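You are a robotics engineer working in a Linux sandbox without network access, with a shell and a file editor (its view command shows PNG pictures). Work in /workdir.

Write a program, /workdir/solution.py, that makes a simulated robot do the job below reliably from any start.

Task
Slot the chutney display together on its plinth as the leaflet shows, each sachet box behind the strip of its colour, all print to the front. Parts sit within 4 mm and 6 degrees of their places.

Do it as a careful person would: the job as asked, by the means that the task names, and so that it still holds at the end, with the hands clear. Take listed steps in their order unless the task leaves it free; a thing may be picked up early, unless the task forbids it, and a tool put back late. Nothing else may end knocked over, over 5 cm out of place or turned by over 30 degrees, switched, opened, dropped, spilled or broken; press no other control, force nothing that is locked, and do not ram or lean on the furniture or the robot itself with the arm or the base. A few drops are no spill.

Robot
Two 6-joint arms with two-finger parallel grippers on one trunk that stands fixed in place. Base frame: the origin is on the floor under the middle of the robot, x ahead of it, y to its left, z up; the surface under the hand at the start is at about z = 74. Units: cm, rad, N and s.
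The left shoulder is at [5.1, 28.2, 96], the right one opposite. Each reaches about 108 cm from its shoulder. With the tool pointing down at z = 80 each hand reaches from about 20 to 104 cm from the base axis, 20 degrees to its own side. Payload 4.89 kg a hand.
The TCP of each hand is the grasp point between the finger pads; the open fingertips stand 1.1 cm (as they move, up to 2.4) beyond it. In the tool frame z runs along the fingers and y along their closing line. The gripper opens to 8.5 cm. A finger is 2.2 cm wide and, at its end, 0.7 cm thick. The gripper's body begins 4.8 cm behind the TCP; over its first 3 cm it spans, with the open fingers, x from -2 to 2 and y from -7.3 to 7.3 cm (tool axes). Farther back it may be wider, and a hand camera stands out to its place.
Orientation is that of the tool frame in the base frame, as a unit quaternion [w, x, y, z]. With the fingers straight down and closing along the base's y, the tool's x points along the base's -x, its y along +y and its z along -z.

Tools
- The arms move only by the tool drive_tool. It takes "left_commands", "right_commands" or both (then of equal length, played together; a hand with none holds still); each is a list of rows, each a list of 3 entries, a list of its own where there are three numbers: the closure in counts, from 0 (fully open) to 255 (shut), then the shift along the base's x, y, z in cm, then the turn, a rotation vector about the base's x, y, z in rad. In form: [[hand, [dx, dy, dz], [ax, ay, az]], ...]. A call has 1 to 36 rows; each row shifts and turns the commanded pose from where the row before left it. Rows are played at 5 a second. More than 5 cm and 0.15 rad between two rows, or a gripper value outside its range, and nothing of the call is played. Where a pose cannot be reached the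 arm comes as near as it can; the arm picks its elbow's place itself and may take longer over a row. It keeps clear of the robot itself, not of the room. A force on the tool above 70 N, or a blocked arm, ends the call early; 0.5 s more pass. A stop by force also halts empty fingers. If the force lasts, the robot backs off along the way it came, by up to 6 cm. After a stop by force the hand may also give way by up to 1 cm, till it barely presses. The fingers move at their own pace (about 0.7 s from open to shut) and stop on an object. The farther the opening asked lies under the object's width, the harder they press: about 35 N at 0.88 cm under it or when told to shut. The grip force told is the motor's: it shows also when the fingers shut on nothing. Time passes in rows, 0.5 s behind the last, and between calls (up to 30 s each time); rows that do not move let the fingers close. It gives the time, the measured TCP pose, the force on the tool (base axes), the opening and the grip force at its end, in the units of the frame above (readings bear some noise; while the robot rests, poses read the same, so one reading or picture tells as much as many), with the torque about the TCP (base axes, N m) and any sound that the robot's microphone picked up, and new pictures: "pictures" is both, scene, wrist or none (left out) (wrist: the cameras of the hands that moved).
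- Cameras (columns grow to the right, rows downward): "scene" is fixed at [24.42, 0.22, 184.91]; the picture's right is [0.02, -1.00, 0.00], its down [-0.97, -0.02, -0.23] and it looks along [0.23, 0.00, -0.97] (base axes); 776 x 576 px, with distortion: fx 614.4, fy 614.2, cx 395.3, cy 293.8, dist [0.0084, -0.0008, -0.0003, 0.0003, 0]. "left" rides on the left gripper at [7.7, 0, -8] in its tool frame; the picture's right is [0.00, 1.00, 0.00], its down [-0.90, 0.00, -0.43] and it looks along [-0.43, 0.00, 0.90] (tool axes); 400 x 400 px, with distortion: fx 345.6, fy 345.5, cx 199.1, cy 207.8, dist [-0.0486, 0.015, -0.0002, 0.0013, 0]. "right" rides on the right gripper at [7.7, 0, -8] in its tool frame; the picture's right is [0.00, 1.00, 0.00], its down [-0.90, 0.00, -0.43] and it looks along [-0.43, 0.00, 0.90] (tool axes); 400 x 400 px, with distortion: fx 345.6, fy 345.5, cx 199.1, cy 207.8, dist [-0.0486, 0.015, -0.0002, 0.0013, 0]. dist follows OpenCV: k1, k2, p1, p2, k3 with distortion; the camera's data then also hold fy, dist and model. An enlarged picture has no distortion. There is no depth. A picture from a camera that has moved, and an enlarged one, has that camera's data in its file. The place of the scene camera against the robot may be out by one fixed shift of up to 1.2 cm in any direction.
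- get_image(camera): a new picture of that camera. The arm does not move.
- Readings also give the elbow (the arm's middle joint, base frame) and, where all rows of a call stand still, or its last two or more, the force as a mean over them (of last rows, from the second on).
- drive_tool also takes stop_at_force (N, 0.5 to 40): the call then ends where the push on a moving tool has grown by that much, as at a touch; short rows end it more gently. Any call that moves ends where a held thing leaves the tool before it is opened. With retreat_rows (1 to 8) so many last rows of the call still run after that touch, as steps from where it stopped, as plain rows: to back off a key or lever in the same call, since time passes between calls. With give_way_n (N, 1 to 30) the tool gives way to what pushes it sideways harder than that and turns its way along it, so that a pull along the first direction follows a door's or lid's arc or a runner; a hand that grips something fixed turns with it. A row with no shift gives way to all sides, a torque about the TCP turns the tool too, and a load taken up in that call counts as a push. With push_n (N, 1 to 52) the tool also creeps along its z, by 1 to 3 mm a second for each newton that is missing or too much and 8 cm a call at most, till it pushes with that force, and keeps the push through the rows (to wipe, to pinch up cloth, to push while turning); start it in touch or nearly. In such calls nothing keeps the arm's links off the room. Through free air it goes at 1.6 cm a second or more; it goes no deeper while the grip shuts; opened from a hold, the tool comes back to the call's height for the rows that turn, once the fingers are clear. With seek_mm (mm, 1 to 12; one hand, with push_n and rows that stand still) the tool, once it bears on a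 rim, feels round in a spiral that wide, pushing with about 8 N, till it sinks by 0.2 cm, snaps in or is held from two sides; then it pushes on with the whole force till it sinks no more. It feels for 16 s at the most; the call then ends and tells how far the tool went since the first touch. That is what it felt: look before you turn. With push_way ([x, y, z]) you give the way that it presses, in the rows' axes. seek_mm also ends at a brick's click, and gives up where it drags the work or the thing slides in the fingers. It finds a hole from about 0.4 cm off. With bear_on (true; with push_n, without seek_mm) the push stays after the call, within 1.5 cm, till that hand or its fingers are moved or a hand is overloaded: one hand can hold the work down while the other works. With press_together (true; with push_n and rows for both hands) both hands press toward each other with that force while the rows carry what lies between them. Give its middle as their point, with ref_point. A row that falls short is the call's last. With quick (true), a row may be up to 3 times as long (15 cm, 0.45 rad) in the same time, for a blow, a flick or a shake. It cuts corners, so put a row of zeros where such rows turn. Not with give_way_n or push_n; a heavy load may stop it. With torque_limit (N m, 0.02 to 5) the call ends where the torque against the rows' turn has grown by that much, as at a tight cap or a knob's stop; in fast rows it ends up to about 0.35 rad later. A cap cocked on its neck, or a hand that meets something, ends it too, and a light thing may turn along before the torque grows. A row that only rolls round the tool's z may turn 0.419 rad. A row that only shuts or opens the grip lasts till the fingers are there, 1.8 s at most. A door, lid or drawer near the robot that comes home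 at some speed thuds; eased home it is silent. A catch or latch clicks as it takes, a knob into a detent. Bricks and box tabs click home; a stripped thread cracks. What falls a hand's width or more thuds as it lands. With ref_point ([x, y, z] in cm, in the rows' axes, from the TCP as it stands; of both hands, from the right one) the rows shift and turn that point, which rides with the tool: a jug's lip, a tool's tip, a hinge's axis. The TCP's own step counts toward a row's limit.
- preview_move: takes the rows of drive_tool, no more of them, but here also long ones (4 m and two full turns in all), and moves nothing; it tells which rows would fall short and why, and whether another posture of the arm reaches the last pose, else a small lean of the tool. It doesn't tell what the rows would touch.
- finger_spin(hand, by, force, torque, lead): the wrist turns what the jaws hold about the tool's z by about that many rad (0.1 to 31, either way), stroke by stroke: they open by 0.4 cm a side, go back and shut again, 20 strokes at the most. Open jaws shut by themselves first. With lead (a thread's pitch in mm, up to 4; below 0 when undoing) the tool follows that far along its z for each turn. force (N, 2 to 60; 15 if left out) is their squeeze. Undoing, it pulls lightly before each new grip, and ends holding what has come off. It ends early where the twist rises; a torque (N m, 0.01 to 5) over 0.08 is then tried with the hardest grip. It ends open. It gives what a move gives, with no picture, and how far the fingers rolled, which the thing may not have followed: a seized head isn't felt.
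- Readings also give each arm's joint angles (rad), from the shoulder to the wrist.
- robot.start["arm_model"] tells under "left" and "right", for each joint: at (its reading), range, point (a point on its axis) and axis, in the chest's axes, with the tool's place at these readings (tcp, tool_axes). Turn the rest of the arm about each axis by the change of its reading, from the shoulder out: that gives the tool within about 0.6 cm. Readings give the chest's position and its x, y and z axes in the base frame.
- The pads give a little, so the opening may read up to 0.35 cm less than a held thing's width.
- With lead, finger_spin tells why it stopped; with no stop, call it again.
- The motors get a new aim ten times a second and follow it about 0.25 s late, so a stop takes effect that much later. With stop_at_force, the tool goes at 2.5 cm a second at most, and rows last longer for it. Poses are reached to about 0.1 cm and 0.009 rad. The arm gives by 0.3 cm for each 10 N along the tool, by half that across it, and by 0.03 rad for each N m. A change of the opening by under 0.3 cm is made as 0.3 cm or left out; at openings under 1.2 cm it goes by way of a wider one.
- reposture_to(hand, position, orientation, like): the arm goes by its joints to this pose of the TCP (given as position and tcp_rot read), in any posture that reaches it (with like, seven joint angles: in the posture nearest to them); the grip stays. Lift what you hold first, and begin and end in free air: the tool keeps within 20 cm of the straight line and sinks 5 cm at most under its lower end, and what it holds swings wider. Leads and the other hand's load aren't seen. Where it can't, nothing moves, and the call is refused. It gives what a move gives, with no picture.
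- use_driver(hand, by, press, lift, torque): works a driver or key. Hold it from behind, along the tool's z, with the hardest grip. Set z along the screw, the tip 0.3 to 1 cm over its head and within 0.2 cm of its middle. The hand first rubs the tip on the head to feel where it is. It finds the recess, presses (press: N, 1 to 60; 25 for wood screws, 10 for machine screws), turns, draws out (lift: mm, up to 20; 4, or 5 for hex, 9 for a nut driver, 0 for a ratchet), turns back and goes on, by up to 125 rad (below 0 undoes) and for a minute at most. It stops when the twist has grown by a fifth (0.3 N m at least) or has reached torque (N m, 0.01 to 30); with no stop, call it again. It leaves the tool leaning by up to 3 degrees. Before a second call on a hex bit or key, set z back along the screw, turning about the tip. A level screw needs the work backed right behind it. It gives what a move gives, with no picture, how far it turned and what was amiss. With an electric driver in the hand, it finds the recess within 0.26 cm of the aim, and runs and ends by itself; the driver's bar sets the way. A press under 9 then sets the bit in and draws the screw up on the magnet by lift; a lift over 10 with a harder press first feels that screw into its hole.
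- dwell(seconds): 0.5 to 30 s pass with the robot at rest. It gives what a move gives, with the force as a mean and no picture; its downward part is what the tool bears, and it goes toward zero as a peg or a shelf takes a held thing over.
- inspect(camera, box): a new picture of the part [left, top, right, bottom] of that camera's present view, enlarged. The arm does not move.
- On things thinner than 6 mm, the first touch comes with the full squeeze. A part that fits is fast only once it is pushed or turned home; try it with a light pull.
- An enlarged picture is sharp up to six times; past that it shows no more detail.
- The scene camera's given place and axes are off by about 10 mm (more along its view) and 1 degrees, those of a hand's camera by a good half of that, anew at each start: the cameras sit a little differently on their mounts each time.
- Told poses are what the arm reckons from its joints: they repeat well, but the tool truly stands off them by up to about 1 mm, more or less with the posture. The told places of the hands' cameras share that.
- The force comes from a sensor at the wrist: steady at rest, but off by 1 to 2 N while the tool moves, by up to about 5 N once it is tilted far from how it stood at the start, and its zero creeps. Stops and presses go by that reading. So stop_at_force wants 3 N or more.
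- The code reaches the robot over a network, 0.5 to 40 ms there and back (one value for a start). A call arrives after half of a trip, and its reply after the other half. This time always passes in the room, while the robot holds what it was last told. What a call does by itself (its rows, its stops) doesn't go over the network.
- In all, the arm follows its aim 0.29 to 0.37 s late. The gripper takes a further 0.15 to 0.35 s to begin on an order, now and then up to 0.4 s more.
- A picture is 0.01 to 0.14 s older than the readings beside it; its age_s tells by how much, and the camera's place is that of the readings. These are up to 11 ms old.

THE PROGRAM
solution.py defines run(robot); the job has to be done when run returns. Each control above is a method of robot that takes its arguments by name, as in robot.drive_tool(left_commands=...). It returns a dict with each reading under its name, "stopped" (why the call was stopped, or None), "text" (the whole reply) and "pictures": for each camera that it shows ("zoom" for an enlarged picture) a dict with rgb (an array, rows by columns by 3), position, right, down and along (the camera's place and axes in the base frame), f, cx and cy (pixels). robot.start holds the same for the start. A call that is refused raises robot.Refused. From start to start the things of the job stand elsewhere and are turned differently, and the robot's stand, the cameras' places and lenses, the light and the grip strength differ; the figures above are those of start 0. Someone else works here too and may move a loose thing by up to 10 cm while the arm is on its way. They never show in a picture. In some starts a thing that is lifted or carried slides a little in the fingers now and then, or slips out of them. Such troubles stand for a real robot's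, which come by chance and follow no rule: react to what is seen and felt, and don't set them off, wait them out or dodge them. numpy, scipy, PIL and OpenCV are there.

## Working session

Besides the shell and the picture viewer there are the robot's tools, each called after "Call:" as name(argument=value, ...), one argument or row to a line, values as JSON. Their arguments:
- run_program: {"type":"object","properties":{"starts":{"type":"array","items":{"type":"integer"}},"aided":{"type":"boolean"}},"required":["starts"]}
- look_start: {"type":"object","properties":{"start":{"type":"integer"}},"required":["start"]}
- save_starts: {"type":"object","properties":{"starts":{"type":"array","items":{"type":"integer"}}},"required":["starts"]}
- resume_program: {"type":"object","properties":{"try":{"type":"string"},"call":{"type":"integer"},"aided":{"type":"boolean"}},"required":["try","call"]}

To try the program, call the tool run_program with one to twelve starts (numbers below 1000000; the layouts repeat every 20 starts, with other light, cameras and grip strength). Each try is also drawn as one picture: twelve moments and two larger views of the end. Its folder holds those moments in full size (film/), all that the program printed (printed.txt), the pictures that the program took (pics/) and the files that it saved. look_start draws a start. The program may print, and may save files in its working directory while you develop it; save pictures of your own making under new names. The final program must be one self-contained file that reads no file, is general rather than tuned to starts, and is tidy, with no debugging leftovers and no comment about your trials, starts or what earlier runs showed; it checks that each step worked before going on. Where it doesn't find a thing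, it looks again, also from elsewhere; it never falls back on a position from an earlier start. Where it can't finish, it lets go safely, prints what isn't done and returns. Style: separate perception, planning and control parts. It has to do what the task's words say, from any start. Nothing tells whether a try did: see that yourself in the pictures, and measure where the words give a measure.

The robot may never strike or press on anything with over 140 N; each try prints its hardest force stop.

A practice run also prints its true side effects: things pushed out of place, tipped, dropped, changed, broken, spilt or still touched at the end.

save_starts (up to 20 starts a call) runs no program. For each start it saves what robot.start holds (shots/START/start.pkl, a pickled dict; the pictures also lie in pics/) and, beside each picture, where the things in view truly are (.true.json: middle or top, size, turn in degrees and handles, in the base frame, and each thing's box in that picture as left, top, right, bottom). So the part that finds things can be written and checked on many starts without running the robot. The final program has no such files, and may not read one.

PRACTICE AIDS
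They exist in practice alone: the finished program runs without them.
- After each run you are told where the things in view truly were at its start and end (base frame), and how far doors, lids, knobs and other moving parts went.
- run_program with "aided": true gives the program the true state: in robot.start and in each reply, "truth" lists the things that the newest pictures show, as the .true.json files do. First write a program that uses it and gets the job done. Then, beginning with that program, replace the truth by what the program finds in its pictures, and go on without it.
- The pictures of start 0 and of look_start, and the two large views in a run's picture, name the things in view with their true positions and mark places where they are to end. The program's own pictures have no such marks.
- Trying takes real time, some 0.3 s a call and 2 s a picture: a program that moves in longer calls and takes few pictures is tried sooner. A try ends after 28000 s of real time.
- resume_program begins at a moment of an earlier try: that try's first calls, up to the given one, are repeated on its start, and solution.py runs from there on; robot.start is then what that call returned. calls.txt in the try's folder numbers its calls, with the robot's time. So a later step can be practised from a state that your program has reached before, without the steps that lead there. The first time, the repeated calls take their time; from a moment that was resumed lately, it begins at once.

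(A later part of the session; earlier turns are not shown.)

Call:
run_program(
  starts=[0,1,2,3,4,5,6,7,8,9,10,11],
  aided=true,
)

```text
start 0: the program ran to its end; ended at 41 s after 30 calls; force stops 0; side effects: none; picture: runs/006_start0/film.png
truly, at the start (base frame, cm): display plinth middle [53.8, 4.0, 75.2], turned -91.0 degrees; stepped rib middle [62.3, 39.2, 84.0], turned -80.0 degrees; stepped rib middle [67.2, 40.1, 84.0], turned -80.0 degrees; stepped rib middle [72.1, 40.9, 84.0], turned -80.0 degrees; display tread middle [36.8, -25.5, 75.6], turned -93.0 degrees; orange front strip middle [47.5, 36.5, 77.6], turned -80.0 degrees; mango sachet box middle [63.1, -20.5, 76.8], turned -91.0 degrees; display tread middle [45.1, -25.8, 75.6], turned -93.0 degrees; green front strip middle [52.4, 37.4, 77.6], turned -80.0 degrees; mint sachet box middle [38.5, 1.6, 76.8], turned -94.0 degrees; display tread middle [53.3, -26.2, 75.6], turned -93.0 degrees; purple front strip middle [42.6, 35.6, 77.6], turned -80.0 degrees; date sachet box middle [67.5, -22.0, 76.8], turned -90.0 degrees; red header board middle [57.3, 38.3, 81.1], turned -80.0 degrees; star flag middle [60.8, -35.6, 85.2], turned -88.0 degrees; leaflet middle [79.4, -18.0, 87.3], turned -90.0 degrees
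truly, at the end (base frame, cm): display plinth middle [53.8, 4.0, 75.2], turned -91.0 degrees; stepped rib middle [62.3, 39.2, 84.0], turned -80.0 degrees; stepped rib middle [67.2, 40.1, 84.0], turned -80.0 degrees; stepped rib middle [72.1, 40.9, 84.0], turned -80.0 degrees; display tread middle [36.8, -25.5, 75.6], turned -93.0 degrees; orange front strip middle [47.5, 36.5, 77.6], turned -80.0 degrees; mango sachet box middle [63.1, -20.5, 76.8], turned -91.0 degrees; display tread middle [45.1, -25.8, 75.6], turned -93.0 degrees; green front strip middle [52.4, 37.4, 77.6], turned -80.0 degrees; mint sachet box middle [38.5, 1.6, 76.8], turned -94.0 degrees; display tread middle [53.3, -26.2, 75.6], turned -93.0 degrees; purple front strip middle [42.6, 35.6, 77.6], turned -80.0 degrees; date sachet box middle [67.5, -22.0, 76.8], turned -90.0 degrees; red header board middle [57.3, 38.3, 81.1], turned -80.0 degrees; star flag middle [60.8, -35.6, 85.2], turned -88.0 degrees; coriander sauce bottle middle [53.8, -49.2, 84.2], turned -140.0 degrees
left t 1.4 at [ 49.67  25.81 114.03] err [-0.03 -0.01  0.03] [-0.002  0.     0.002] F [0.0, -0.6, 0.0] T [0.09, 0.0, -0.01] w 8.53 0.0
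right t 3.2 at [ 64.54 -21.06 114.05] err [-0.02  0.01  0.05] [0. 0. 0.] F [0.0, 0.3, -0.2] T [-0.03, 0.01, -0.02] w 8.53 0.1
left t 5.0 at [ 36.02  30.01 113.97] err [ 0.02  0.01 -0.03] [-0.002 -0.002  0.002] F [0.3, -0.9, 0.5] T [0.11, 0.04, 0.01] w 8.53 0.0
right t 7.6 at [ 35.98 -30.05 113.92] err [-0.02 -0.05 -0.08] [0. 0. 0.] F [0.1, 0.2, 0.1] T [-0.01, 0.05, 0.0] w 8.53 0.0
left t 10.0 at [ 43.99   5.02 113.97] err [-0.01  0.02 -0.03] [ 0.004  0.002 -0.006] F [-0.1, -0.7, -0.2] T [0.09, -0.02, 0.0] w 8.53 0.1
left t 12.0 at [ 56.49   4.07 100.05] err [ 0.01  0.07 -0.04] [ 0.002 -0.003  0.002] F [-1.0, -1.5, -1.9] T [0.19, -0.07, -0.08] w 8.53 0.0
left t 15.1 at [ 51.17  11.12 102.3 ] err [-0.01 -0.07  0.  ] [ 0.001 -0.     0.002] F [0.1, -0.9, -0.2] T [0.14, 0.01, 0.0] w 8.53 0.1
left t 18.9 at [ 48.    -0.84 102.29] err [ 0.06  0.08 -0.01] [-0.006  0.003 -0.   ] F [-0.3, -0.2, 0.5] T [0.03, -0.04, -0.01] w 8.53 0.0
left t 21.7 at [ 37.25  11.67 102.02] err [-0.   -0.05  0.01] [-0.002 -0.008  0.004] F [0.2, 0.3, 1.1] T [-0.02, 0.07, -0.01] w 8.53 0.0
left t 24.1 at [ 54.    30.05 114.02] err [0.   0.05 0.02] [-0.002  0.    -0.006] F [0.5, -0.5, -0.6] T [0.07, 0.05, -0.01] w 8.53 0.1
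right t 26.5 at [ 43.95  -4.96 114.01] err [-0.05  0.04  0.01] [0. 0. 0.] F [0.0, -0.1, 0.1] T [0.05, 0.02, 0.0] w 8.53 0.1
right t 28.7 at [ 56.52   3.98 100.09] err [ 0.04 -0.02 -0.  ] [0.001 0.    0.004] F [-0.1, 0.5, -0.5] T [-0.07, 0.04, -0.04] w 8.53 0.1
right t 31.7 at [ 51.21  -3.2  102.33] err [ 0.03 -0.01  0.03] [-0.003 -0.004 -0.006] F [0.0, 0.4, -0.2] T [-0.06, 0.0, -0.01] w 8.53 0.1
right t 35.5 at [ 47.97   8.99 102.35] err [0.03 0.07 0.05] [-0.003 -0.004  0.002] F [0.0, -0.2, -0.1] T [0.04, -0.01, 0.0] w 8.53 0.1
right t 38.3 at [ 37.26  -3.77 101.96] err [ 0.01 -0.05 -0.05] [0.005 0.003 0.003] F [-0.1, 0.2, 0.5] T [-0.03, 0.02, 0.0] w 8.53 0.1
right t 41.1 at [ 54.03 -29.97 114.01] err [0.03 0.03 0.01] [0.    0.002 0.   ] F [-0.1, 0.7, 0.0] T [-0.08, 0.01, 0.0] w 8.53 0.1

start 1: the program ran to its end; ended at 43 s after 30 calls; force stops 0; side effects: none; picture: runs/006_start1/film.png
truly, at the start (base frame, cm): display plinth middle [58.7, -7.1, 75.2], turned -89.0 degrees; stepped rib middle [61.6, 29.5, 84.0], turned -85.0 degrees; stepped rib middle [66.6, 30.0, 84.0], turned -85.0 degrees; stepped rib middle [71.6, 30.4, 84.0], turned -85.0 degrees; display tread middle [42.5, -34.8, 75.6], turned -86.0 degrees; orange front strip middle [46.7, 28.2, 77.6], turned -85.0 degrees; mango sachet box middle [66.6, -31.6, 76.8], turned -97.0 degrees; display tread middle [50.7, -34.3, 75.6], turned -86.0 degrees; green front strip middle [51.7, 28.7, 77.6], turned -85.0 degrees; mint sachet box middle [40.8, 6.9, 76.8], turned -85.0 degrees; display tread middle [59.0, -33.8, 75.6], turned -86.0 degrees; purple front strip middle [41.7, 27.8, 77.6], turned -85.0 degrees; date sachet box middle [72.5, -32.0, 76.8], turned -90.0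 degrees; red header board middle [56.7, 29.1, 81.1], turned -85.0 degrees; star flag middle [69.6, -44.6, 85.2], turned -88.0 degrees; board stand middle [56.7, 29.1, 75.0], turned -85.0 degrees
truly, at the end (base frame, cm): display plinth middle [58.7, -7.1, 75.2], turned -89.0 degrees; stepped rib middle [61.6, 29.5, 84.0], turned -85.0 degrees; stepped rib middle [66.6, 30.0, 84.0], turned -85.0 degrees; stepped rib middle [71.6, 30.4, 84.0], turned -85.0 degrees; display tread middle [42.5, -34.8, 75.6], turned -86.0 degrees; orange front strip middle [46.7, 28.2, 77.6], turned -85.0 degrees; mango sachet box middle [66.6, -31.6, 76.8], turned -97.0 degrees; display tread middle [50.7, -34.3, 75.6], turned -86.0 degrees; green front strip middle [51.7, 28.7, 77.6], turned -85.0 degrees; mint sachet box middle [40.8, 6.9, 76.8], turned -85.0 degrees; display tread middle [59.0, -33.8, 75.6], turned -86.0 degrees; purple front strip middle [41.7, 27.8, 77.6], turned -85.0 degrees; date sachet box middle [72.5, -32.0, 76.8], turned -90.0 degrees; red header board middle [56.7, 29.1, 81.1], turned -85.0 degrees; star flag middle [69.6, -44.6, 85.2], turned -88.0 degrees; board stand middle [56.7, 29.1, 75.0], turned -85.0 degrees
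left t 1.9 at [ 63.24  19.32 113.98] err [ 0.01  0.01 -0.02] [0.    0.002 0.   ] F [0.3, -0.5, -0.7] T [0.09, 0.04, 0.0] w 8.52 0.0
right t 3.3 at [ 56.48 -25.73 113.98] err [-0.01  0.01 -0.02] [ 0.    -0.002 -0.002] F [-0.3, 0.0, -0.6] T [-0.01, -0.04, 0.0] w 8.52 0.1
left t 6.0 at [ 35.92  29.97 113.97] err [-0.08 -0.03 -0.03] [ 0.     0.    -0.002] F [0.2, -0.2, -0.4] T [0.06, 0.03, 0.01] w 8.52 0.1
right t 8.2 at [ 36.02 -29.94 113.93] err [ 0.02  0.06 -0.07] [-0.002  0.004  0.   ] F [0.2, -0.2, 0.1] T [0.03, 0.04, 0.0] w 8.52 0.0
left t 10.7 at [ 44.02   4.97 113.9 ] err [ 0.02 -0.03 -0.1 ] [-0.002 -0.004  0.008] F [-0.1, -0.1, 0.1] T [0.02, -0.01, 0.02] w 8.52 0.1
left t 13.2 at [ 61.36  -7.06 100.14] err [-0.02  0.04  0.05] [ 0.004  0.002 -0.001] F [0.2, -1.1, 0.4] T [0.15, 0.03, -0.1] w 8.52 0.0
left t 16.3 at [ 56.02   0.17 102.39] err [-0.06  0.08  0.09] [-0.004  0.    -0.001] F [0.6, 0.1, -0.3] T [0.01, 0.07, -0.01] w 8.52 0.1
left t 20.2 at [ 52.82 -12.   102.24] err [-0.02  0.02 -0.06] [ 0.002  0.004 -0.007] F [0.1, 0.6, 0.1] T [-0.06, 0.02, 0.02] w 8.52 0.1
left t 23.0 at [ 42.12   0.54 101.95] err [-0.03 -0.08 -0.06] [-0.004  0.001  0.004] F [0.1, 0.6, -0.1] T [-0.07, -0.02, 0.02] w 8.52 0.2
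left t 25.9 at [ 54.    29.98 114.03] err [ 0.   -0.02  0.03] [ 0.002 -0.004 -0.006] F [0.4, -0.5, -0.5] T [0.1, 0.05, -0.01] w 8.52 0.0
right t 28.4 at [ 44.04  -5.   114.  ] err [0.04 0.   0.  ] [0.002 0.002 0.   ] F [-0.1, -0.2, -0.3] T [0.02, -0.01, 0.02] w 8.52 0.1
right t 30.7 at [ 61.39  -7.16 100.07] err [ 0.01 -0.06 -0.02] [ 0.002 -0.003  0.002] F [-0.7, 0.1, 0.1] T [-0.02, -0.05, 0.03] w 8.52 0.0
right t 33.8 at [ 56.03 -14.21 102.3 ] err [-0.05  0.08  0.  ] [-0.002 -0.001 -0.002] F [-0.1, -0.3, -0.3] T [0.03, 0.0, 0.02] w 8.52 0.1
right t 37.6 at [ 52.83  -2.12 102.36] err [-0.01  0.06  0.06] [-0.002 -0.002 -0.002] F [-0.3, -0.3, 0.2] T [0.06, -0.04, 0.01] w 8.52 0.0
right t 40.5 at [ 42.07 -14.86 101.96] err [-0.08 -0.04 -0.05] [-0.     0.002 -0.002] F [0.2, 0.2, -0.1] T [-0.03, 0.01, 0.02] w 8.52 0.0
right t 42.8 at [ 54.1  -30.01 114.01] err [ 0.1  -0.01  0.01] [-0.002 -0.002  0.006] F [-0.3, 0.0, -0.3] T [-0.02, -0.04, 0.01] w 8.52 0.0

start 2: the program ran to its end; ended at 42 s after 30 calls; force stops 0; side effects: none; picture: runs/006_start2/film.png
truly, at the start (base frame, cm): display plinth middle [60.4, -5.7, 75.2], turned -96.0 degrees; stepped rib middle [69.8, 29.0, 84.0], turned -85.0 degrees; stepped rib middle [74.7, 29.5, 84.0], turned -85.0 degrees; stepped rib middle [79.7, 29.9, 84.0], turned -85.0 degrees; display tread middle [41.3, -34.5, 75.6], turned -94.0 degrees; orange front strip middle [54.8, 27.5, 77.6], turned -85.0 degrees; mango sachet box middle [66.1, -29.8, 76.8], turned -85.0 degrees; display tread middle [49.6, -35.1, 75.6], turned -94.0 degrees; green front strip middle [59.8, 28.0, 77.6], turned -85.0 degrees; mint sachet box middle [41.2, -10.4, 76.8], turned 79.0 degrees; display tread middle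 [57.9, -35.7, 75.6], turned -94.0 degrees; purple front strip middle [49.8, 27.1, 77.6], turned -85.0 degrees; date sachet box middle [72.5, -32.0, 76.8], turned -90.0 degrees; red header board middle [64.8, 28.5, 81.1], turned -85.0 degrees; star flag middle [65.6, -42.7, 85.2], turned -115.0 degrees; tread rest middle [49.6, -35.1, 74.7], turned -94.0 degrees
truly, at the end (base frame, cm): display plinth middle [60.4, -5.7, 75.2], turned -96.0 degrees; stepped rib middle [69.8, 29.0, 84.0], turned -85.0 degrees; stepped rib middle [74.7, 29.5, 84.0], turned -85.0 degrees; stepped rib middle [79.7, 29.9, 84.0], turned -85.0 degrees; display tread middle [41.3, -34.5, 75.6], turned -94.0 degrees; orange front strip middle [54.8, 27.5, 77.6], turned -85.0 degrees; mango sachet box middle [66.1, -29.8, 76.8], turned -85.0 degrees; display tread middle [49.6, -35.1, 75.6], turned -94.0 degrees; green front strip middle [59.8, 28.0, 77.6], turned -85.0 degrees; mint sachet box middle [41.2, -10.4, 76.8], turned 79.0 degrees; display tread middle [57.9, -35.7, 75.6], turned -94.0 degrees; purple front strip middle [49.8, 27.1, 77.6], turned -85.0 degrees; date sachet box middle [72.5, -32.0, 76.8], turned -90.0 degrees; red header board middle [64.8, 28.5, 81.1], turned -85.0 degrees; star flag middle [65.6, -42.7, 85.2], turned -115.0 degrees; tread rest middle [49.6, -35.1, 74.7], turned -94.0 degrees
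left t 1.6 at [ 53.79  15.64 113.97] err [-0.06 -0.04 -0.03] [0.    0.    0.002] F [-0.1, 0.2, 0.4] T [-0.03, -0.02, -0.02] w 8.53 0.0
right t 3.5 at [ 51.05 -30.3  114.02] err [-0.09  0.    0.02] [0.    0.    0.002] F [-0.3, 0.1, -0.1] T [-0.03, -0.04, -0.02] w 8.53 0.1
left t 5.7 at [ 36.05  29.96 114.03] err [ 0.05 -0.04  0.03] [0.    0.    0.002] F [-0.2, 0.1, 0.3] T [0.0, -0.02, 0.0] w 8.53 0.2
right t 7.5 at [ 36.   -30.06 113.94] err [ 0.   -0.06 -0.06] [ 0.    -0.002  0.002] F [-0.1, 0.2, 0.0] T [-0.04, 0.02, 0.0] w 8.53 0.0
left t 10.0 at [ 43.95   5.03 113.93] err [-0.05  0.03 -0.07] [ 0.     0.    -0.006] F [-0.4, 0.0, -0.1] T [-0.01, -0.05, 0.0] w 8.53 0.0
left t 12.4 at [ 63.13  -5.64 100.11] err [0.05 0.06 0.02] [0.001 0.    0.004] F [0.9, 0.5, -0.1] T [-0.05, 0.11, 0.05] w 8.53 0.0
left t 15.5 at [ 57.78   1.45 102.35] err [-0.   -0.04  0.05] [ 0.003  0.003 -0.001] F [-0.2, 0.1, 0.1] T [-0.01, -0.03, 0.0] w 8.53 0.1
left t 19.3 at [ 54.56 -10.59 102.3 ] err [0.02 0.03 0.  ] [ 0.006 -0.001 -0.002] F [-0.2, 0.7, -0.1] T [-0.09, -0.02, 0.01] w 8.53 0.1
left t 22.2 at [ 43.86   2.02 102.11] err [0.01 0.   0.1 ] [-0.    -0.     0.002] F [-0.6, -0.7, -0.3] T [0.1, -0.09, 0.02] w 8.53 0.1
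left t 25.0 at [ 54.    30.01 113.94] err [ 0.    0.01 -0.06] [-0.002 -0.004 -0.006] F [-0.1, 0.3, -0.4] T [-0.04, -0.02, 0.01] w 8.53 0.0
right t 27.5 at [ 43.93  -4.99 114.01] err [-0.07  0.01  0.01] [ 0.004  0.002 -0.006] F [0.1, -0.4, 0.0] T [0.03, 0.02, 0.0] w 8.53 0.0
right t 29.7 at [ 63.16  -5.71 100.07] err [ 0.08 -0.01 -0.02] [-0.004  0.     0.001] F [0.8, 0.9, 0.9] T [-0.17, 0.04, 0.08] w 8.53 0.0
right t 32.8 at [ 57.72 -12.94 102.31] err [-0.06 -0.05  0.01] [-0.003  0.003 -0.004] F [0.1, 0.2, 0.0] T [-0.04, 0.03, 0.0] w 8.53 0.0
right t 36.6 at [ 54.55  -0.74 102.33] err [0.01 0.04 0.03] [-0.008 -0.     0.007] F [-0.3, 0.6, 0.2] T [-0.12, -0.03, -0.01] w 8.53 0.0
right t 39.5 at [ 43.77 -13.4  101.92] err [-0.08  0.02 -0.09] [-0.001  0.004 -0.003] F [-0.6, -1.1, -1.0] T [0.15, -0.09, -0.01] w 8.53 0.0
right t 41.7 at [ 53.99 -30.09 114.01] err [-0.01 -0.09  0.01] [ 0.002 -0.002  0.   ] F [-0.1, 0.6, -0.2] T [-0.12, 0.0, -0.01] w 8.53 0.0

start 3: the program ran to its end; ended at 43 s after 30 calls; force stops 0; side effects: none; picture: runs/006_start3/film.png
truly, at the start (base frame, cm): display plinth middle [54.2, 2.4, 75.2], turned -82.0 degrees; stepped rib middle [58.6, 32.8, 84.0], turned -89.0 degrees; stepped rib middle [63.6, 32.9, 84.0], turned -89.0 degrees; stepped rib middle [68.6, 32.9, 84.0], turned -89.0 degrees; display tread middle [35.5, -29.0, 75.6], turned -92.0 degrees; orange front strip middle [43.6, 32.6, 77.6], turned -89.0 degrees; mango sachet box middle [61.1, -25.5, 76.8], turned -83.0 degrees; display tread middle [43.8, -29.3, 75.6], turned -92.0 degrees; green front strip middle [48.6, 32.7, 77.6], turned -89.0 degrees; mint sachet box middle [33.3, 7.1, 76.8], turned -87.0 degrees; display tread middle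 [52.1, -29.5, 75.6], turned -92.0 degrees; purple front strip middle [38.6, 32.6, 77.6], turned -89.0 degrees; date sachet box middle [66.7, -24.5, 76.8], turned -88.0 degrees; red header board middle [53.6, 32.8, 81.1], turned -89.0 degrees; star flag middle [62.2, -41.4, 85.2], turned -77.0 degrees; leaflet middle [79.7, -22.9, 87.3], turned -90.0 degrees
truly, at the end (base frame, cm): display plinth middle [54.2, 2.4, 75.2], turned -82.0 degrees; stepped rib middle [58.6, 32.8, 84.0], turned -89.0 degrees; stepped rib middle [63.6, 32.9, 84.0], turned -89.0 degrees; stepped rib middle [68.6, 32.9, 84.0], turned -89.0 degrees; display tread middle [35.5, -29.0, 75.6], turned -92.0 degrees; orange front strip middle [43.6, 32.6, 77.6], turned -89.0 degrees; mango sachet box middle [61.1, -25.5, 76.8], turned -83.0 degrees; display tread middle [43.8, -29.3, 75.6], turned -92.0 degrees; green front strip middle [48.6, 32.7, 77.6], turned -89.0 degrees; mint sachet box middle [33.3, 7.1, 76.8], turned -87.0 degrees; display tread middle [52.1, -29.5, 75.6], turned -92.0 degrees; purple front strip middle [38.6, 32.6, 77.6], turned -89.0 degrees; date sachet box middle [66.7, -24.5, 76.8], turned -88.0 degrees; red header board middle [53.6, 32.8, 81.1], turned -89.0 degrees; star flag middle [62.2, -41.4, 85.2], turned -77.0 degrees; board stand middle [53.6, 32.8, 75.0], turned -89.0 degrees
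left t 1.5 at [ 58.04  17.17 114.  ] err [0.01 0.01 0.  ] [0. 0. 0.] F [0.4, -0.7, -0.5] T [0.08, 0.06, -0.02] w 8.5 0.0
right t 3.4 at [ 70.06 -27.87 114.03] err [0.   0.   0.03] [0. 0. 0.] F [-0.2, -0.1, -0.5] T [0.0, -0.03, -0.02] w 8.5 0.0
left t 5.8 at [ 35.96  29.99 113.97] err [-0.04 -0.01 -0.03] [0. 0. 0.] F [0.2, -0.6, 0.2] T [0.1, 0.0, 0.0] w 8.5 0.0
right t 8.7 at [ 35.94 -30.06 113.95] err [-0.06 -0.06 -0.05] [0. 0. 0.] F [0.5, 0.0, 0.1] T [0.01, 0.07, -0.01] w 8.5 0.0
left t 11.2 at [ 44.     4.94 114.01] err [ 0.   -0.06  0.01] [0. 0. 0.] F [0.5, -0.4, -0.3] T [0.03, 0.08, 0.0] w 8.5 0.0
left t 13.3 at [ 56.94   2.41 100.06] err [ 0.06  0.01 -0.03] [ 0.004  0.    -0.003] F [1.2, -0.7, -0.2] T [0.12, 0.17, -0.01] w 8.5 0.0
left t 16.3 at [ 51.51   9.65 102.3 ] err [-0.07  0.06  0.  ] [-0.002  0.002  0.004] F [0.2, -0.3, -0.2] T [0.06, 0.03, -0.01] w 8.5 0.2
left t 20.2 at [ 48.33  -2.57 102.3 ] err [-0.01 -0.05  0.  ] [ 0.003  0.    -0.002] F [0.3, 0.2, -0.1] T [-0.04, 0.06, -0.01] w 8.5 0.0
left t 23.1 at [ 37.58  10.12 102.  ] err [-0.07  0.   -0.01] [-0.005  0.003 -0.001] F [0.3, -1.0, 0.2] T [0.1, 0.04, 0.03] w 8.5 0.1
left t 25.8 at [ 53.99  30.1  114.03] err [-0.01  0.1   0.03] [ 0.004  0.004 -0.002] F [0.3, -0.5, -0.2] T [0.06, 0.04, -0.01] w 8.5 0.0
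right t 28.2 at [ 43.99  -4.96 114.06] err [-0.01  0.04  0.06] [0. 0. 0.] F [-0.1, 0.0, 0.1] T [0.01, 0.0, -0.01] w 8.5 0.0
right t 30.5 at [ 56.87   2.45 100.06] err [-0.01  0.05 -0.03] [-0.002 -0.002  0.002] F [0.4, 0.1, 0.6] T [-0.01, 0.01, 0.04] w 8.5 0.0
right t 33.6 at [ 51.57  -4.8  102.29] err [-0.01 -0.01 -0.01] [-0.003  0.003  0.001] F [0.4, -0.4, -0.2] T [0.06, 0.09, 0.0] w 8.5 0.1
right t 37.5 at [ 48.4    7.38 102.32] err [0.06 0.06 0.02] [-0.001 -0.     0.   ] F [-0.1, -0.7, -0.2] T [0.1, -0.02, -0.01] w 8.5 0.1
right t 40.4 at [ 37.67  -5.33 102.  ] err [ 0.02 -0.01 -0.01] [ 0.005 -0.003 -0.004] F [-0.4, -0.5, 0.1] T [0.07, -0.03, 0.02] w 8.5 0.1
right t 43.0 at [ 53.96 -29.98 114.02] err [-0.04  0.02  0.02] [0.002 0.    0.002] F [0.3, 0.1, -0.3] T [-0.02, 0.04, -0.01] w 8.5 0.0

start 4: the program ran to its end; ended at 43 s after 30 calls; force stops 0; side effects: none; picture: runs/006_start4/film.png
truly, at the start (base frame, cm): display plinth middle [57.8, 3.4, 75.2], turned -95.0 degrees; stepped rib middle [66.1, 38.3, 84.0], turned -74.0 degrees; stepped rib middle [70.9, 39.7, 84.0], turned -74.0 degrees; stepped rib middle [75.7, 41.0, 84.0], turned -74.0 degrees; display tread middle [42.3, -24.7, 75.6], turned -99.0 degrees; orange front strip middle [51.7, 34.2, 77.6], turned -74.0 degrees; mango sachet box middle [66.0, -21.9, 76.8], turned -89.0 degrees; display tread middle [50.5, -26.0, 75.6], turned -99.0 degrees; green front strip middle [56.5, 35.6, 77.6], turned -74.0 degrees; mint sachet box middle [40.1, 2.7, 76.8], turned -99.0 degrees; display tread middle [58.7, -27.4, 75.6], turned -99.0 degrees; purple front strip middle [46.9, 32.9, 77.6], turned -74.0 degrees; date sachet box middle [71.8, -20.1, 76.8], turned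 -89.0 degrees; red header board middle [61.3, 37.0, 81.1], turned -74.0 degrees; star flag middle [66.6, -35.4, 85.2], turned -100.0 degrees; tread rest middle [50.5, -26.0, 74.7], turned -99.0 degrees
truly, at the end (base frame, cm): display plinth middle [57.8, 3.4, 75.2], turned -95.0 degrees; stepped rib middle [66.1, 38.3, 84.0], turned -74.0 degrees; stepped rib middle [70.9, 39.7, 84.0], turned -74.0 degrees; stepped rib middle [75.7, 41.0, 84.0], turned -74.0 degrees; display tread middle [42.3, -24.7, 75.6], turned -99.0 degrees; orange front strip middle [51.7, 34.2, 77.6], turned -74.0 degrees; mango sachet box middle [66.0, -21.9, 76.8], turned -89.0 degrees; display tread middle [50.5, -26.0, 75.6], turned -99.0 degrees; green front strip middle [56.5, 35.6, 77.6], turned -74.0 degrees; mint sachet box middle [40.1, 2.7, 76.8], turned -99.0 degrees; display tread middle [58.7, -27.4, 75.6], turned -99.0 degrees; purple front strip middle [46.9, 32.9, 77.6], turned -74.0 degrees; date sachet box middle [71.8, -20.1, 76.8], turned -89.0 degrees; red header board middle [61.3, 37.0, 81.1], turned -74.0 degrees; star flag middle [66.6, -35.4, 85.2], turned -100.0 degrees; coriander sauce bottle middle [51.2, -49.2, 84.2], turned -55.0 degrees
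left t 1.9 at [ 56.76  20.46 113.99] err [-0.02  0.   -0.01] [0. 0. 0.] F [0.3, -0.3, -0.2] T [0.04, 0.03, 0.0] w 8.53 0.0
right t 3.7 at [ 56.06 -23.31 113.99] err [-0.02 -0.02 -0.01] [0. 0. 0.] F [-0.3, 0.0, 0.2] T [0.01, -0.03, -0.01] w 8.53 0.0
left t 6.0 at [ 36.02  30.02 114.01] err [0.02 0.02 0.01] [0. 0. 0.] F [0.5, 0.1, 0.1] T [-0.01, 0.07, 0.0] w 8.53 0.1
right t 8.2 at [ 36.03 -30.   113.99] err [ 0.03  0.   -0.01] [0. 0. 0.] F [-0.3, -0.1, 0.8] T [0.02, -0.04, 0.01] w 8.53 0.2
left t 10.8 at [ 43.92   4.96 114.03] err [-0.08 -0.04  0.03] [0. 0. 0.] F [0.3, -0.1, -0.2] T [0.01, 0.05, 0.01] w 8.53 0.1
left t 13.1 at [ 60.43   3.44 100.11] err [-0.05  0.04  0.02] [-0.001  0.    -0.004] F [-0.5, 1.0, -0.2] T [-0.12, -0.08, 0.05] w 8.53 0.2
left t 16.1 at [ 55.35  10.65 102.33] err [0.17 0.06 0.03] [ 0.001 -0.003  0.006] F [0.2, -0.3, 0.1] T [0.03, 0.01, 0.0] w 8.53 0.1
left t 20.0 at [ 51.96  -1.57 102.31] err [ 0.02 -0.05  0.01] [ 0.    -0.003 -0.007] F [0.3, 0.5, -0.1] T [-0.06, 0.05, 0.0] w 8.53 0.0
left t 22.9 at [ 41.21  11.18 101.98] err [-0.04  0.06 -0.03] [-0.001  0.006  0.002] F [0.7, -0.8, 0.1] T [0.12, 0.11, 0.02] w 8.53 0.1
left t 25.4 at [ 54.    30.   114.05] err [0.   0.   0.05] [ 0.002 -0.002 -0.002] F [0.1, -0.1, 0.0] T [0.02, 0.02, 0.0] w 8.53 0.0
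right t 27.9 at [ 43.98  -4.99 113.98] err [-0.02  0.01 -0.02] [0. 0. 0.] F [-0.4, -0.5, 0.5] T [0.08, -0.07, 0.0] w 8.53 0.1
right t 30.2 at [ 60.45   3.38 100.14] err [-0.03 -0.02  0.05] [ 0.002 -0.002  0.002] F [-0.8, -0.7, -0.7] T [0.04, -0.06, 0.01] w 8.53 0.1
right t 33.3 at [ 55.21  -3.84 102.38] err [ 0.03 -0.05  0.08] [-0.     0.002 -0.006] F [-0.3, -0.6, 0.4] T [0.09, -0.04, 0.01] w 8.53 0.0
right t 37.2 at [ 52.01   8.39 102.18] err [ 0.07  0.07 -0.12] [-0.005  0.005  0.007] F [-0.4, -0.8, 0.4] T [0.12, -0.06, 0.0] w 8.53 0.1
right t 40.1 at [ 41.23  -4.33 101.98] err [-0.02 -0.01 -0.03] [0.004 0.001 0.   ] F [0.0, 0.4, 1.4] T [-0.04, 0.05, -0.05] w 8.53 0.1
right t 42.8 at [ 54.04 -30.   113.99] err [ 0.04  0.   -0.01] [-0.002  0.002  0.004] F [-0.5, -0.1, 0.8] T [0.0, -0.07, 0.0] w 8.53 0.0

start 5: the program ran to its end; ended at 44 s after 30 calls; force stops 0; side effects: none; picture: runs/006_start5/film.png
truly, at the start (base frame, cm): display plinth middle [61.8, -6.2, 75.2], turned -88.0 degrees; stepped rib middle [62.4, 24.5, 84.0], turned -88.0 degrees; stepped rib middle [67.4, 24.7, 84.0], turned -88.0 degrees; stepped rib middle [72.4, 24.9, 84.0], turned -88.0 degrees; display tread middle [43.3, -33.1, 75.6], turned -92.0 degrees; orange front strip middle [47.4, 23.9, 77.6], turned -88.0 degrees; mango sachet box middle [67.0, -31.2, 76.8], turned -93.0 degrees; display tread middle [51.6, -33.5, 75.6], turned -92.0 degrees; green front strip middle [52.4, 24.1, 77.6], turned -88.0 degrees; mint sachet box middle [42.1, -1.2, 76.8], turned 118.0 degrees; display tread middle [59.9, -33.8, 75.6], turned -92.0 degrees; purple front strip middle [42.4, 23.7, 77.6], turned -88.0 degrees; date sachet box middle [72.0, -31.3,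 76.8], turned -89.0 degrees; red header board middle [57.4, 24.3, 81.1], turned -88.0 degrees; star flag middle [67.2, -45.7, 85.2], turned -75.0 degrees; board stand middle [57.4, 24.3, 75.0], turned -88.0 degrees
truly, at the end (base frame, cm): display plinth middle [61.8, -6.2, 75.2], turned -88.0 degrees; stepped rib middle [62.4, 24.5, 84.0], turned -88.0 degrees; stepped rib middle [67.4, 24.7, 84.0], turned -88.0 degrees; stepped rib middle [72.4, 24.9, 84.0], turned -88.0 degrees; display tread middle [43.3, -33.1, 75.6], turned -92.0 degrees; orange front strip middle [47.4, 23.9, 77.6], turned -88.0 degrees; mango sachet box middle [67.0, -31.2, 76.8], turned -93.0 degrees; display tread middle [51.6, -33.5, 75.6], turned -92.0 degrees; green front strip middle [52.4, 24.1, 77.6], turned -88.0 degrees; mint sachet box middle [42.1, -1.2, 76.8], turned 118.0 degrees; display tread middle [59.9, -33.8, 75.6], turned -92.0 degrees; purple front strip middle [42.4, 23.7, 77.6], turned -88.0 degrees; date sachet box middle [72.0, -31.3, 76.8], turned -89.0 degrees; red header board middle [57.4, 24.3, 81.1], turned -88.0 degrees; star flag middle [67.2, -45.7, 85.2], turned -75.0 degrees; board stand middle [57.4, 24.3, 75.0], turned -88.0 degrees
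left t 1.8 at [ 54.93  11.14 114.02] err [-0.02  0.    0.02] [0. 0. 0.] F [0.0, -0.1, -0.6] T [0.02, -0.01, -0.01] w 8.51 0.1
right t 3.3 at [ 51.85 -34.94 113.96] err [ 0.01  0.01 -0.04] [0. 0. 0.] F [-0.2, 0.0, -0.4] T [0.0, -0.03, -0.02] w 8.51 0.2
left t 5.8 at [ 36.06  29.93 113.94] err [ 0.06 -0.07 -0.06] [0. 0. 0.] F [-0.3, -0.2, 0.3] T [0.05, -0.04, -0.01] w 8.51 0.0
right t 7.9 at [ 36.   -30.   114.01] err [0.   0.   0.01] [0. 0. 0.] F [0.5, -0.3, 0.1] T [0.07, 0.06, 0.0] w 8.51 0.1
left t 10.5 at [ 44.03   5.03 114.02] err [0.03 0.03 0.02] [0. 0. 0.] F [-0.6, -0.1, 0.4] T [0.02, -0.08, -0.01] w 8.51 0.1
left t 13.1 at [ 64.44  -6.14 100.1 ] err [-0.04  0.06  0.01] [-0.    -0.002 -0.002] F [-0.8, 0.3, 0.1] T [-0.04, -0.1, -0.01] w 8.51 0.0
left t 16.2 at [ 59.18   0.94 102.34] err [-0.   -0.05  0.04] [ 0.001 -0.     0.002] F [0.0, -0.8, 0.7] T [0.12, 0.0, 0.01] w 8.51 0.1
left t 20.2 at [ 55.94 -11.07 102.33] err [0.   0.05 0.03] [-0.003 -0.006 -0.   ] F [-0.6, 0.3, -0.1] T [-0.02, -0.07, 0.01] w 8.51 0.1
left t 23.1 at [ 45.23   1.51 101.96] err [-0.02 -0.01 -0.05] [ 0.005 -0.003  0.001] F [0.6, -0.1, 0.2] T [0.05, 0.1, -0.01] w 8.51 0.2
left t 26.1 at [ 53.94  30.07 114.02] err [-0.06  0.07  0.02] [-0.002  0.     0.   ] F [-0.8, -0.2, 0.1] T [0.04, -0.12, 0.01] w 8.51 0.0
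right t 28.7 at [ 43.95  -5.   114.  ] err [-0.05  0.    0.  ] [0. 0. 0.] F [-0.2, -0.2, 0.2] T [0.03, -0.03, 0.0] w 8.51 0.0
right t 31.2 at [ 64.47  -6.23 100.07] err [-0.01 -0.03 -0.02] [0.    0.    0.002] F [-2.2, -0.3, 1.1] T [0.07, -0.36, 0.0] w 8.51 0.1
right t 34.4 at [ 59.26 -13.39 102.32] err [0.08 0.   0.02] [-0.002  0.004 -0.006] F [-0.1, 0.1, -0.2] T [0.0, 0.0, 0.0] w 8.51 0.1
right t 38.4 at [ 55.8   -1.41 102.29] err [-0.14 -0.13 -0.01] [-0.005 -0.004  0.   ] F [-0.2, -0.3, 0.4] T [0.05, -0.03, 0.01] w 8.51 0.1
right t 41.3 at [ 45.31 -13.81 102.01] err [ 0.06  0.11 -0.  ] [-0.001 -0.003 -0.001] F [0.7, 0.4, 0.2] T [-0.07, 0.12, -0.01] w 8.51 0.0
right t 43.7 at [ 54.   -30.11 114.07] err [ 0.   -0.11  0.07] [-0.002  0.002  0.006] F [-0.7, 0.0, -0.5] T [0.0, -0.08, -0.01] w 8.51 0.1

start 6: the program ran to its end; ended at 43 s after 30 calls; force stops 0; side effects: none; picture: runs/006_start6/film.png
truly, at the start (base frame, cm): display plinth middle [41.6, -11.3, 75.2], turned -91.0 degrees; stepped rib middle [49.9, 19.2, 84.0], turned -102.0 degrees; stepped rib middle [54.7, 18.2, 84.0], turned -102.0 degrees; stepped rib middle [59.6, 17.1, 84.0], turned -102.0 degrees; display tread middle [27.9, -41.4, 75.6], turned -84.0 degrees; orange front strip middle [35.2, 22.4, 77.6], turned -102.0 degrees; mango sachet box middle [52.7, -35.1, 76.8], turned -89.0 degrees; display tread middle [36.2, -40.5, 75.6], turned -84.0 degrees; green front strip middle [40.1, 21.4, 77.6], turned -102.0 degrees; mint sachet box middle [25.0, -7.2, 76.8], turned -94.0 degrees; display tread middle [44.4, -39.6, 75.6], turned -84.0 degrees; purple front strip middle [30.3, 23.5, 77.6], turned -102.0 degrees; date sachet box middle [57.5, -37.0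, 76.8], turned -90.0 degrees; red header board middle [45.0, 20.3, 81.1], turned -102.0 degrees; star flag middle [51.0, -51.4, 85.2], turned -88.0 degrees; flag foot middle [51.6, -51.4, 75.5], turned -88.0 degrees
truly, at the end (base frame, cm): display plinth middle [41.6, -11.3, 75.2], turned -91.0 degrees; stepped rib middle [49.9, 19.2, 84.0], turned -102.0 degrees; stepped rib middle [54.7, 18.2, 84.0], turned -102.0 degrees; stepped rib middle [59.6, 17.1, 84.0], turned -102.0 degrees; display tread middle [27.9, -41.4, 75.6], turned -84.0 degrees; orange front strip middle [35.2, 22.4, 77.6], turned -102.0 degrees; mango sachet box middle [52.7, -35.1, 76.8], turned -89.0 degrees; display tread middle [36.2, -40.5, 75.6], turned -84.0 degrees; green front strip middle [40.1, 21.4, 77.6], turned -102.0 degrees; mint sachet box middle [25.0, -7.2, 76.8], turned -94.0 degrees; display tread middle [44.4, -39.6, 75.6], turned -84.0 degrees; purple front strip middle [30.3, 23.5, 77.6], turned -102.0 degrees; date sachet box middle [57.5, -37.0, 76.8], turned -90.0 degrees; red header board middle [45.0, 20.3, 81.1], turned -102.0 degrees; star flag middle [51.0, -51.4, 85.2], turned -88.0 degrees; leaflet middle [69.4, -33.0, 87.3], turned -90.0 degrees
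left t 1.6 at [ 55.76   5.87 113.99] err [ 0.02 -0.01 -0.01] [0. 0. 0.] F [-0.4, 0.1, 0.0] T [-0.02, -0.03, 0.01] w 8.52 0.0
right t 3.5 at [ 46.29 -42.66 114.01] err [-0.02 -0.01  0.01] [0.    0.002 0.   ] F [0.1, 0.2, 0.3] T [-0.03, 0.04, 0.0] w 8.52 0.1
left t 6.1 at [ 35.94  29.98 113.98] err [-0.06 -0.02 -0.02] [0. 0. 0.] F [-0.2, 0.2, -0.2] T [-0.01, -0.03, 0.01] w 8.52 0.0
right t 8.1 at [ 36.   -30.03 114.  ] err [ 0.   -0.03  0.  ] [0.    0.002 0.   ] F [-0.7, -0.2, 0.6] T [0.03, -0.1, -0.01] w 8.52 0.0
left t 10.6 at [ 44.05   5.   113.97] err [ 0.05  0.   -0.03] [0. 0. 0.] F [-0.6, 0.1, 0.0] T [0.0, -0.07, 0.01] w 8.52 0.0
left t 12.9 at [ 44.29 -11.32 100.09] err [ 0.01 -0.02 -0.  ] [ 0.002 -0.002 -0.002] F [0.5, -0.8, -0.3] T [0.1, 0.12, -0.03] w 8.52 0.0
left t 15.9 at [ 38.94  -4.03 102.27] err [-0.04  0.08 -0.03] [ 0.003  0.003 -0.001] F [-0.1, -0.1, -0.6] T [0.05, -0.01, 0.0] w 8.52 0.0
left t 19.8 at [ 35.7  -16.32 102.32] err [-0.04 -0.1   0.02] [ 0.003 -0.004  0.002] F [0.0, 0.5, 0.0] T [-0.06, 0.04, 0.0] w 8.52 0.1
left t 22.7 at [ 25.1   -3.46 102.06] err [0.05 0.12 0.05] [ 0.004 -0.001  0.001] F [0.3, 0.0, 0.4] T [0.01, 0.06, -0.02] w 8.52 0.0
left t 26.1 at [ 54.07  30.02 113.97] err [ 0.07  0.02 -0.03] [-0.006 -0.002  0.002] F [-0.7, 0.0, -0.4] T [0.02, -0.07, 0.0] w 8.52 0.0
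right t 28.6 at [ 44.01  -4.94 113.99] err [ 0.01  0.06 -0.01] [-0.002  0.002  0.   ] F [-0.6, 0.0, 0.3] T [-0.03, -0.1, -0.02] w 8.52 0.1
right t 30.5 at [ 44.26 -11.31 100.1 ] err [-0.02 -0.01  0.01] [ 0.002 -0.003  0.002] F [-1.0, 0.2, 1.4] T [-0.02, -0.23, -0.01] w 8.52 0.0
right t 33.5 at [ 39.   -18.49 102.35] err [0.02 0.   0.05] [ 0.003 -0.002 -0.009] F [0.7, 0.5, 0.5] T [-0.09, 0.1, -0.01] w 8.52 0.2
right t 37.4 at [ 35.81  -6.47 102.35] err [ 0.07 -0.09  0.05] [-0.002  0.004  0.009] F [0.1, -0.4, -0.3] T [0.04, -0.01, 0.0] w 8.52 0.0
right t 40.2 at [ 24.97 -18.96 101.96] err [-0.08  0.06 -0.05] [0.005 0.003 0.001] F [0.1, 0.1, -0.4] T [-0.03, 0.01, 0.01] w 8.52 0.1
right t 43.1 at [ 54.05 -30.03 113.99] err [ 0.05 -0.03 -0.01] [ 0.004 -0.004  0.   ] F [-0.3, -0.1, 0.0] T [-0.01, -0.04, 0.01] w 8.52 0.1

start 7: the program ran to its end; ended at 45 s after 30 calls; force stops 0; side effects: none; picture: runs/006_start7/film.png
truly, at the start (base frame, cm): display plinth middle [60.2, 13.5, 75.2], turned -96.0 degrees; stepped rib middle [60.8, 43.2, 84.0], turned -94.0 degrees; stepped rib middle [65.7, 42.8, 84.0], turned -94.0 degrees; stepped rib middle [70.7, 42.5, 84.0], turned -94.0 degrees; display tread middle [41.7, -21.7, 75.6], turned -76.0 degrees; orange front strip middle [45.8, 44.2, 77.6], turned -94.0 degrees; mango sachet box middle [67.4, -17.7, 76.8], turned -89.0 degrees; display tread middle [49.8, -19.7, 75.6], turned -76.0 degrees; green front strip middle [50.8, 43.9, 77.6], turned -94.0 degrees; mint sachet box middle [41.8, 9.6, 76.8], turned 80.0 degrees; display tread middle [57.8, -17.6, 75.6], turned -76.0 degrees; purple front strip middle [40.8, 44.5, 77.6], turned -94.0 degrees; date sachet box middle [72.5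, -17.0, 76.8], turned -90.0 degrees; red header board middle [55.8, 43.5, 81.1], turned -94.0 degrees; star flag middle [69.8, -32.0, 85.2], turned -93.0 degrees; flag foot middle [70.4, -32.0, 75.5], turned -93.0 degrees
truly, at the end (base frame, cm): display plinth middle [60.2, 13.5, 75.2], turned -96.0 degrees; stepped rib middle [60.8, 43.2, 84.0], turned -94.0 degrees; stepped rib middle [65.7, 42.8, 84.0], turned -94.0 degrees; stepped rib middle [70.7, 42.5, 84.0], turned -94.0 degrees; display tread middle [41.7, -21.7, 75.6], turned -76.0 degrees; orange front strip middle [45.8, 44.2, 77.6], turned -94.0 degrees; mango sachet box middle [67.4, -17.7, 76.8], turned -89.0 degrees; display tread middle [49.8, -19.7, 75.6], turned -76.0 degrees; green front strip middle [50.8, 43.9, 77.6], turned -94.0 degrees; mint sachet box middle [41.8, 9.6, 76.8], turned 80.0 degrees; display tread middle [57.8, -17.6, 75.6], turned -76.0 degrees; purple front strip middle [40.8, 44.5, 77.6], turned -94.0 degrees; date sachet box middle [72.5, -17.0, 76.8], turned -90.0 degrees; red header board middle [55.8, 43.5, 81.1], turned -94.0 degrees; star flag middle [69.8, -32.0, 85.2], turned -93.0 degrees; coriander sauce bottle middle [51.2, -44.2, 84.2], turned -55.0 degrees
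left t 1.9 at [ 58.36  32.49 113.99] err [ 0.    0.   -0.01] [ 0.    -0.002 -0.002] F [-0.1, -0.1, -0.6] T [0.0, -0.02, -0.02] w 8.5 0.1
right t 3.8 at [ 64.25 -23.02 114.01] err [-0.04 -0.02  0.01] [0. 0. 0.] F [0.5, 0.5, -0.6] T [-0.08, 0.07, 0.0] w 8.5 0.0
left t 6.1 at [ 35.97  29.95 114.  ] err [-0.03 -0.05  0.  ] [ 0.    -0.002 -0.002] F [0.7, 0.0, -0.1] T [-0.02, 0.1, -0.01] w 8.5 0.0
right t 8.8 at [ 36.04 -30.05 113.98] err [ 0.04 -0.05 -0.02] [0. 0. 0.] F [1.3, 0.7, 0.2] T [-0.09, 0.17, 0.02] w 8.5 0.0
left t 11.4 at [ 44.     5.04 113.98] err [ 0.    0.04 -0.02] [0.002 0.006 0.006] F [0.1, 0.1, 0.1] T [-0.03, 0.04, 0.0] w 8.5 0.1
left t 14.0 at [ 62.84  13.53 100.14] err [-0.04  0.03  0.05] [ 0.002 -0.003 -0.   ] F [0.2, -0.5, 0.4] T [0.07, 0.01, -0.04] w 8.5 0.1
left t 17.1 at [ 57.59  20.7  102.32] err [0.01 0.01 0.02] [ 0.001  0.007 -0.004] F [0.0, -0.6, -0.2] T [0.09, 0.0, -0.01] w 8.5 0.1
left t 21.1 at [ 54.36   8.53 102.33] err [ 0.02 -0.05  0.03] [0.001 0.006 0.004] F [0.2, -0.2, 0.0] T [0.02, 0.04, 0.0] w 8.5 0.0
left t 24.0 at [ 43.63  21.23 101.93] err [-0.02  0.01 -0.08] [-0.004 -0.001 -0.002] F [0.8, -0.3, 0.4] T [0.04, 0.12, -0.02] w 8.5 0.2
left t 26.1 at [ 54.02  29.98 114.06] err [ 0.02 -0.02  0.06] [-0.004 -0.002 -0.004] F [0.0, -0.5, -0.2] T [0.05, 0.01, -0.01] w 8.5 0.1
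right t 28.7 at [ 43.95  -4.94 114.01] err [-0.05  0.06  0.01] [-0.002  0.     0.   ] F [0.5, 0.0, 0.5] T [-0.01, 0.07, 0.01] w 8.5 0.0
right t 31.7 at [ 62.82  13.45 100.08] err [-0.06 -0.05 -0.01] [ 0.002 -0.002  0.002] F [0.2, 0.6, 0.0] T [-0.09, 0.03, 0.04] w 8.5 0.0
right t 34.8 at [ 57.7    6.38 102.34] err [0.12 0.07 0.04] [-0.001 -0.    -0.004] F [0.1, 0.7, -0.7] T [-0.1, 0.02, 0.01] w 8.5 0.0
right t 38.8 at [ 54.3   18.45 102.28] err [-0.04  0.03 -0.02] [-0.001 -0.005  0.002] F [0.2, -0.1, -0.2] T [0.0, 0.03, 0.01] w 8.5 0.2
right t 41.7 at [ 43.7    5.78 102.03] err [ 0.05 -0.    0.02] [-0.009  0.004  0.   ] F [0.8, 0.4, 0.1] T [-0.08, 0.11, 0.0] w 8.5 0.1
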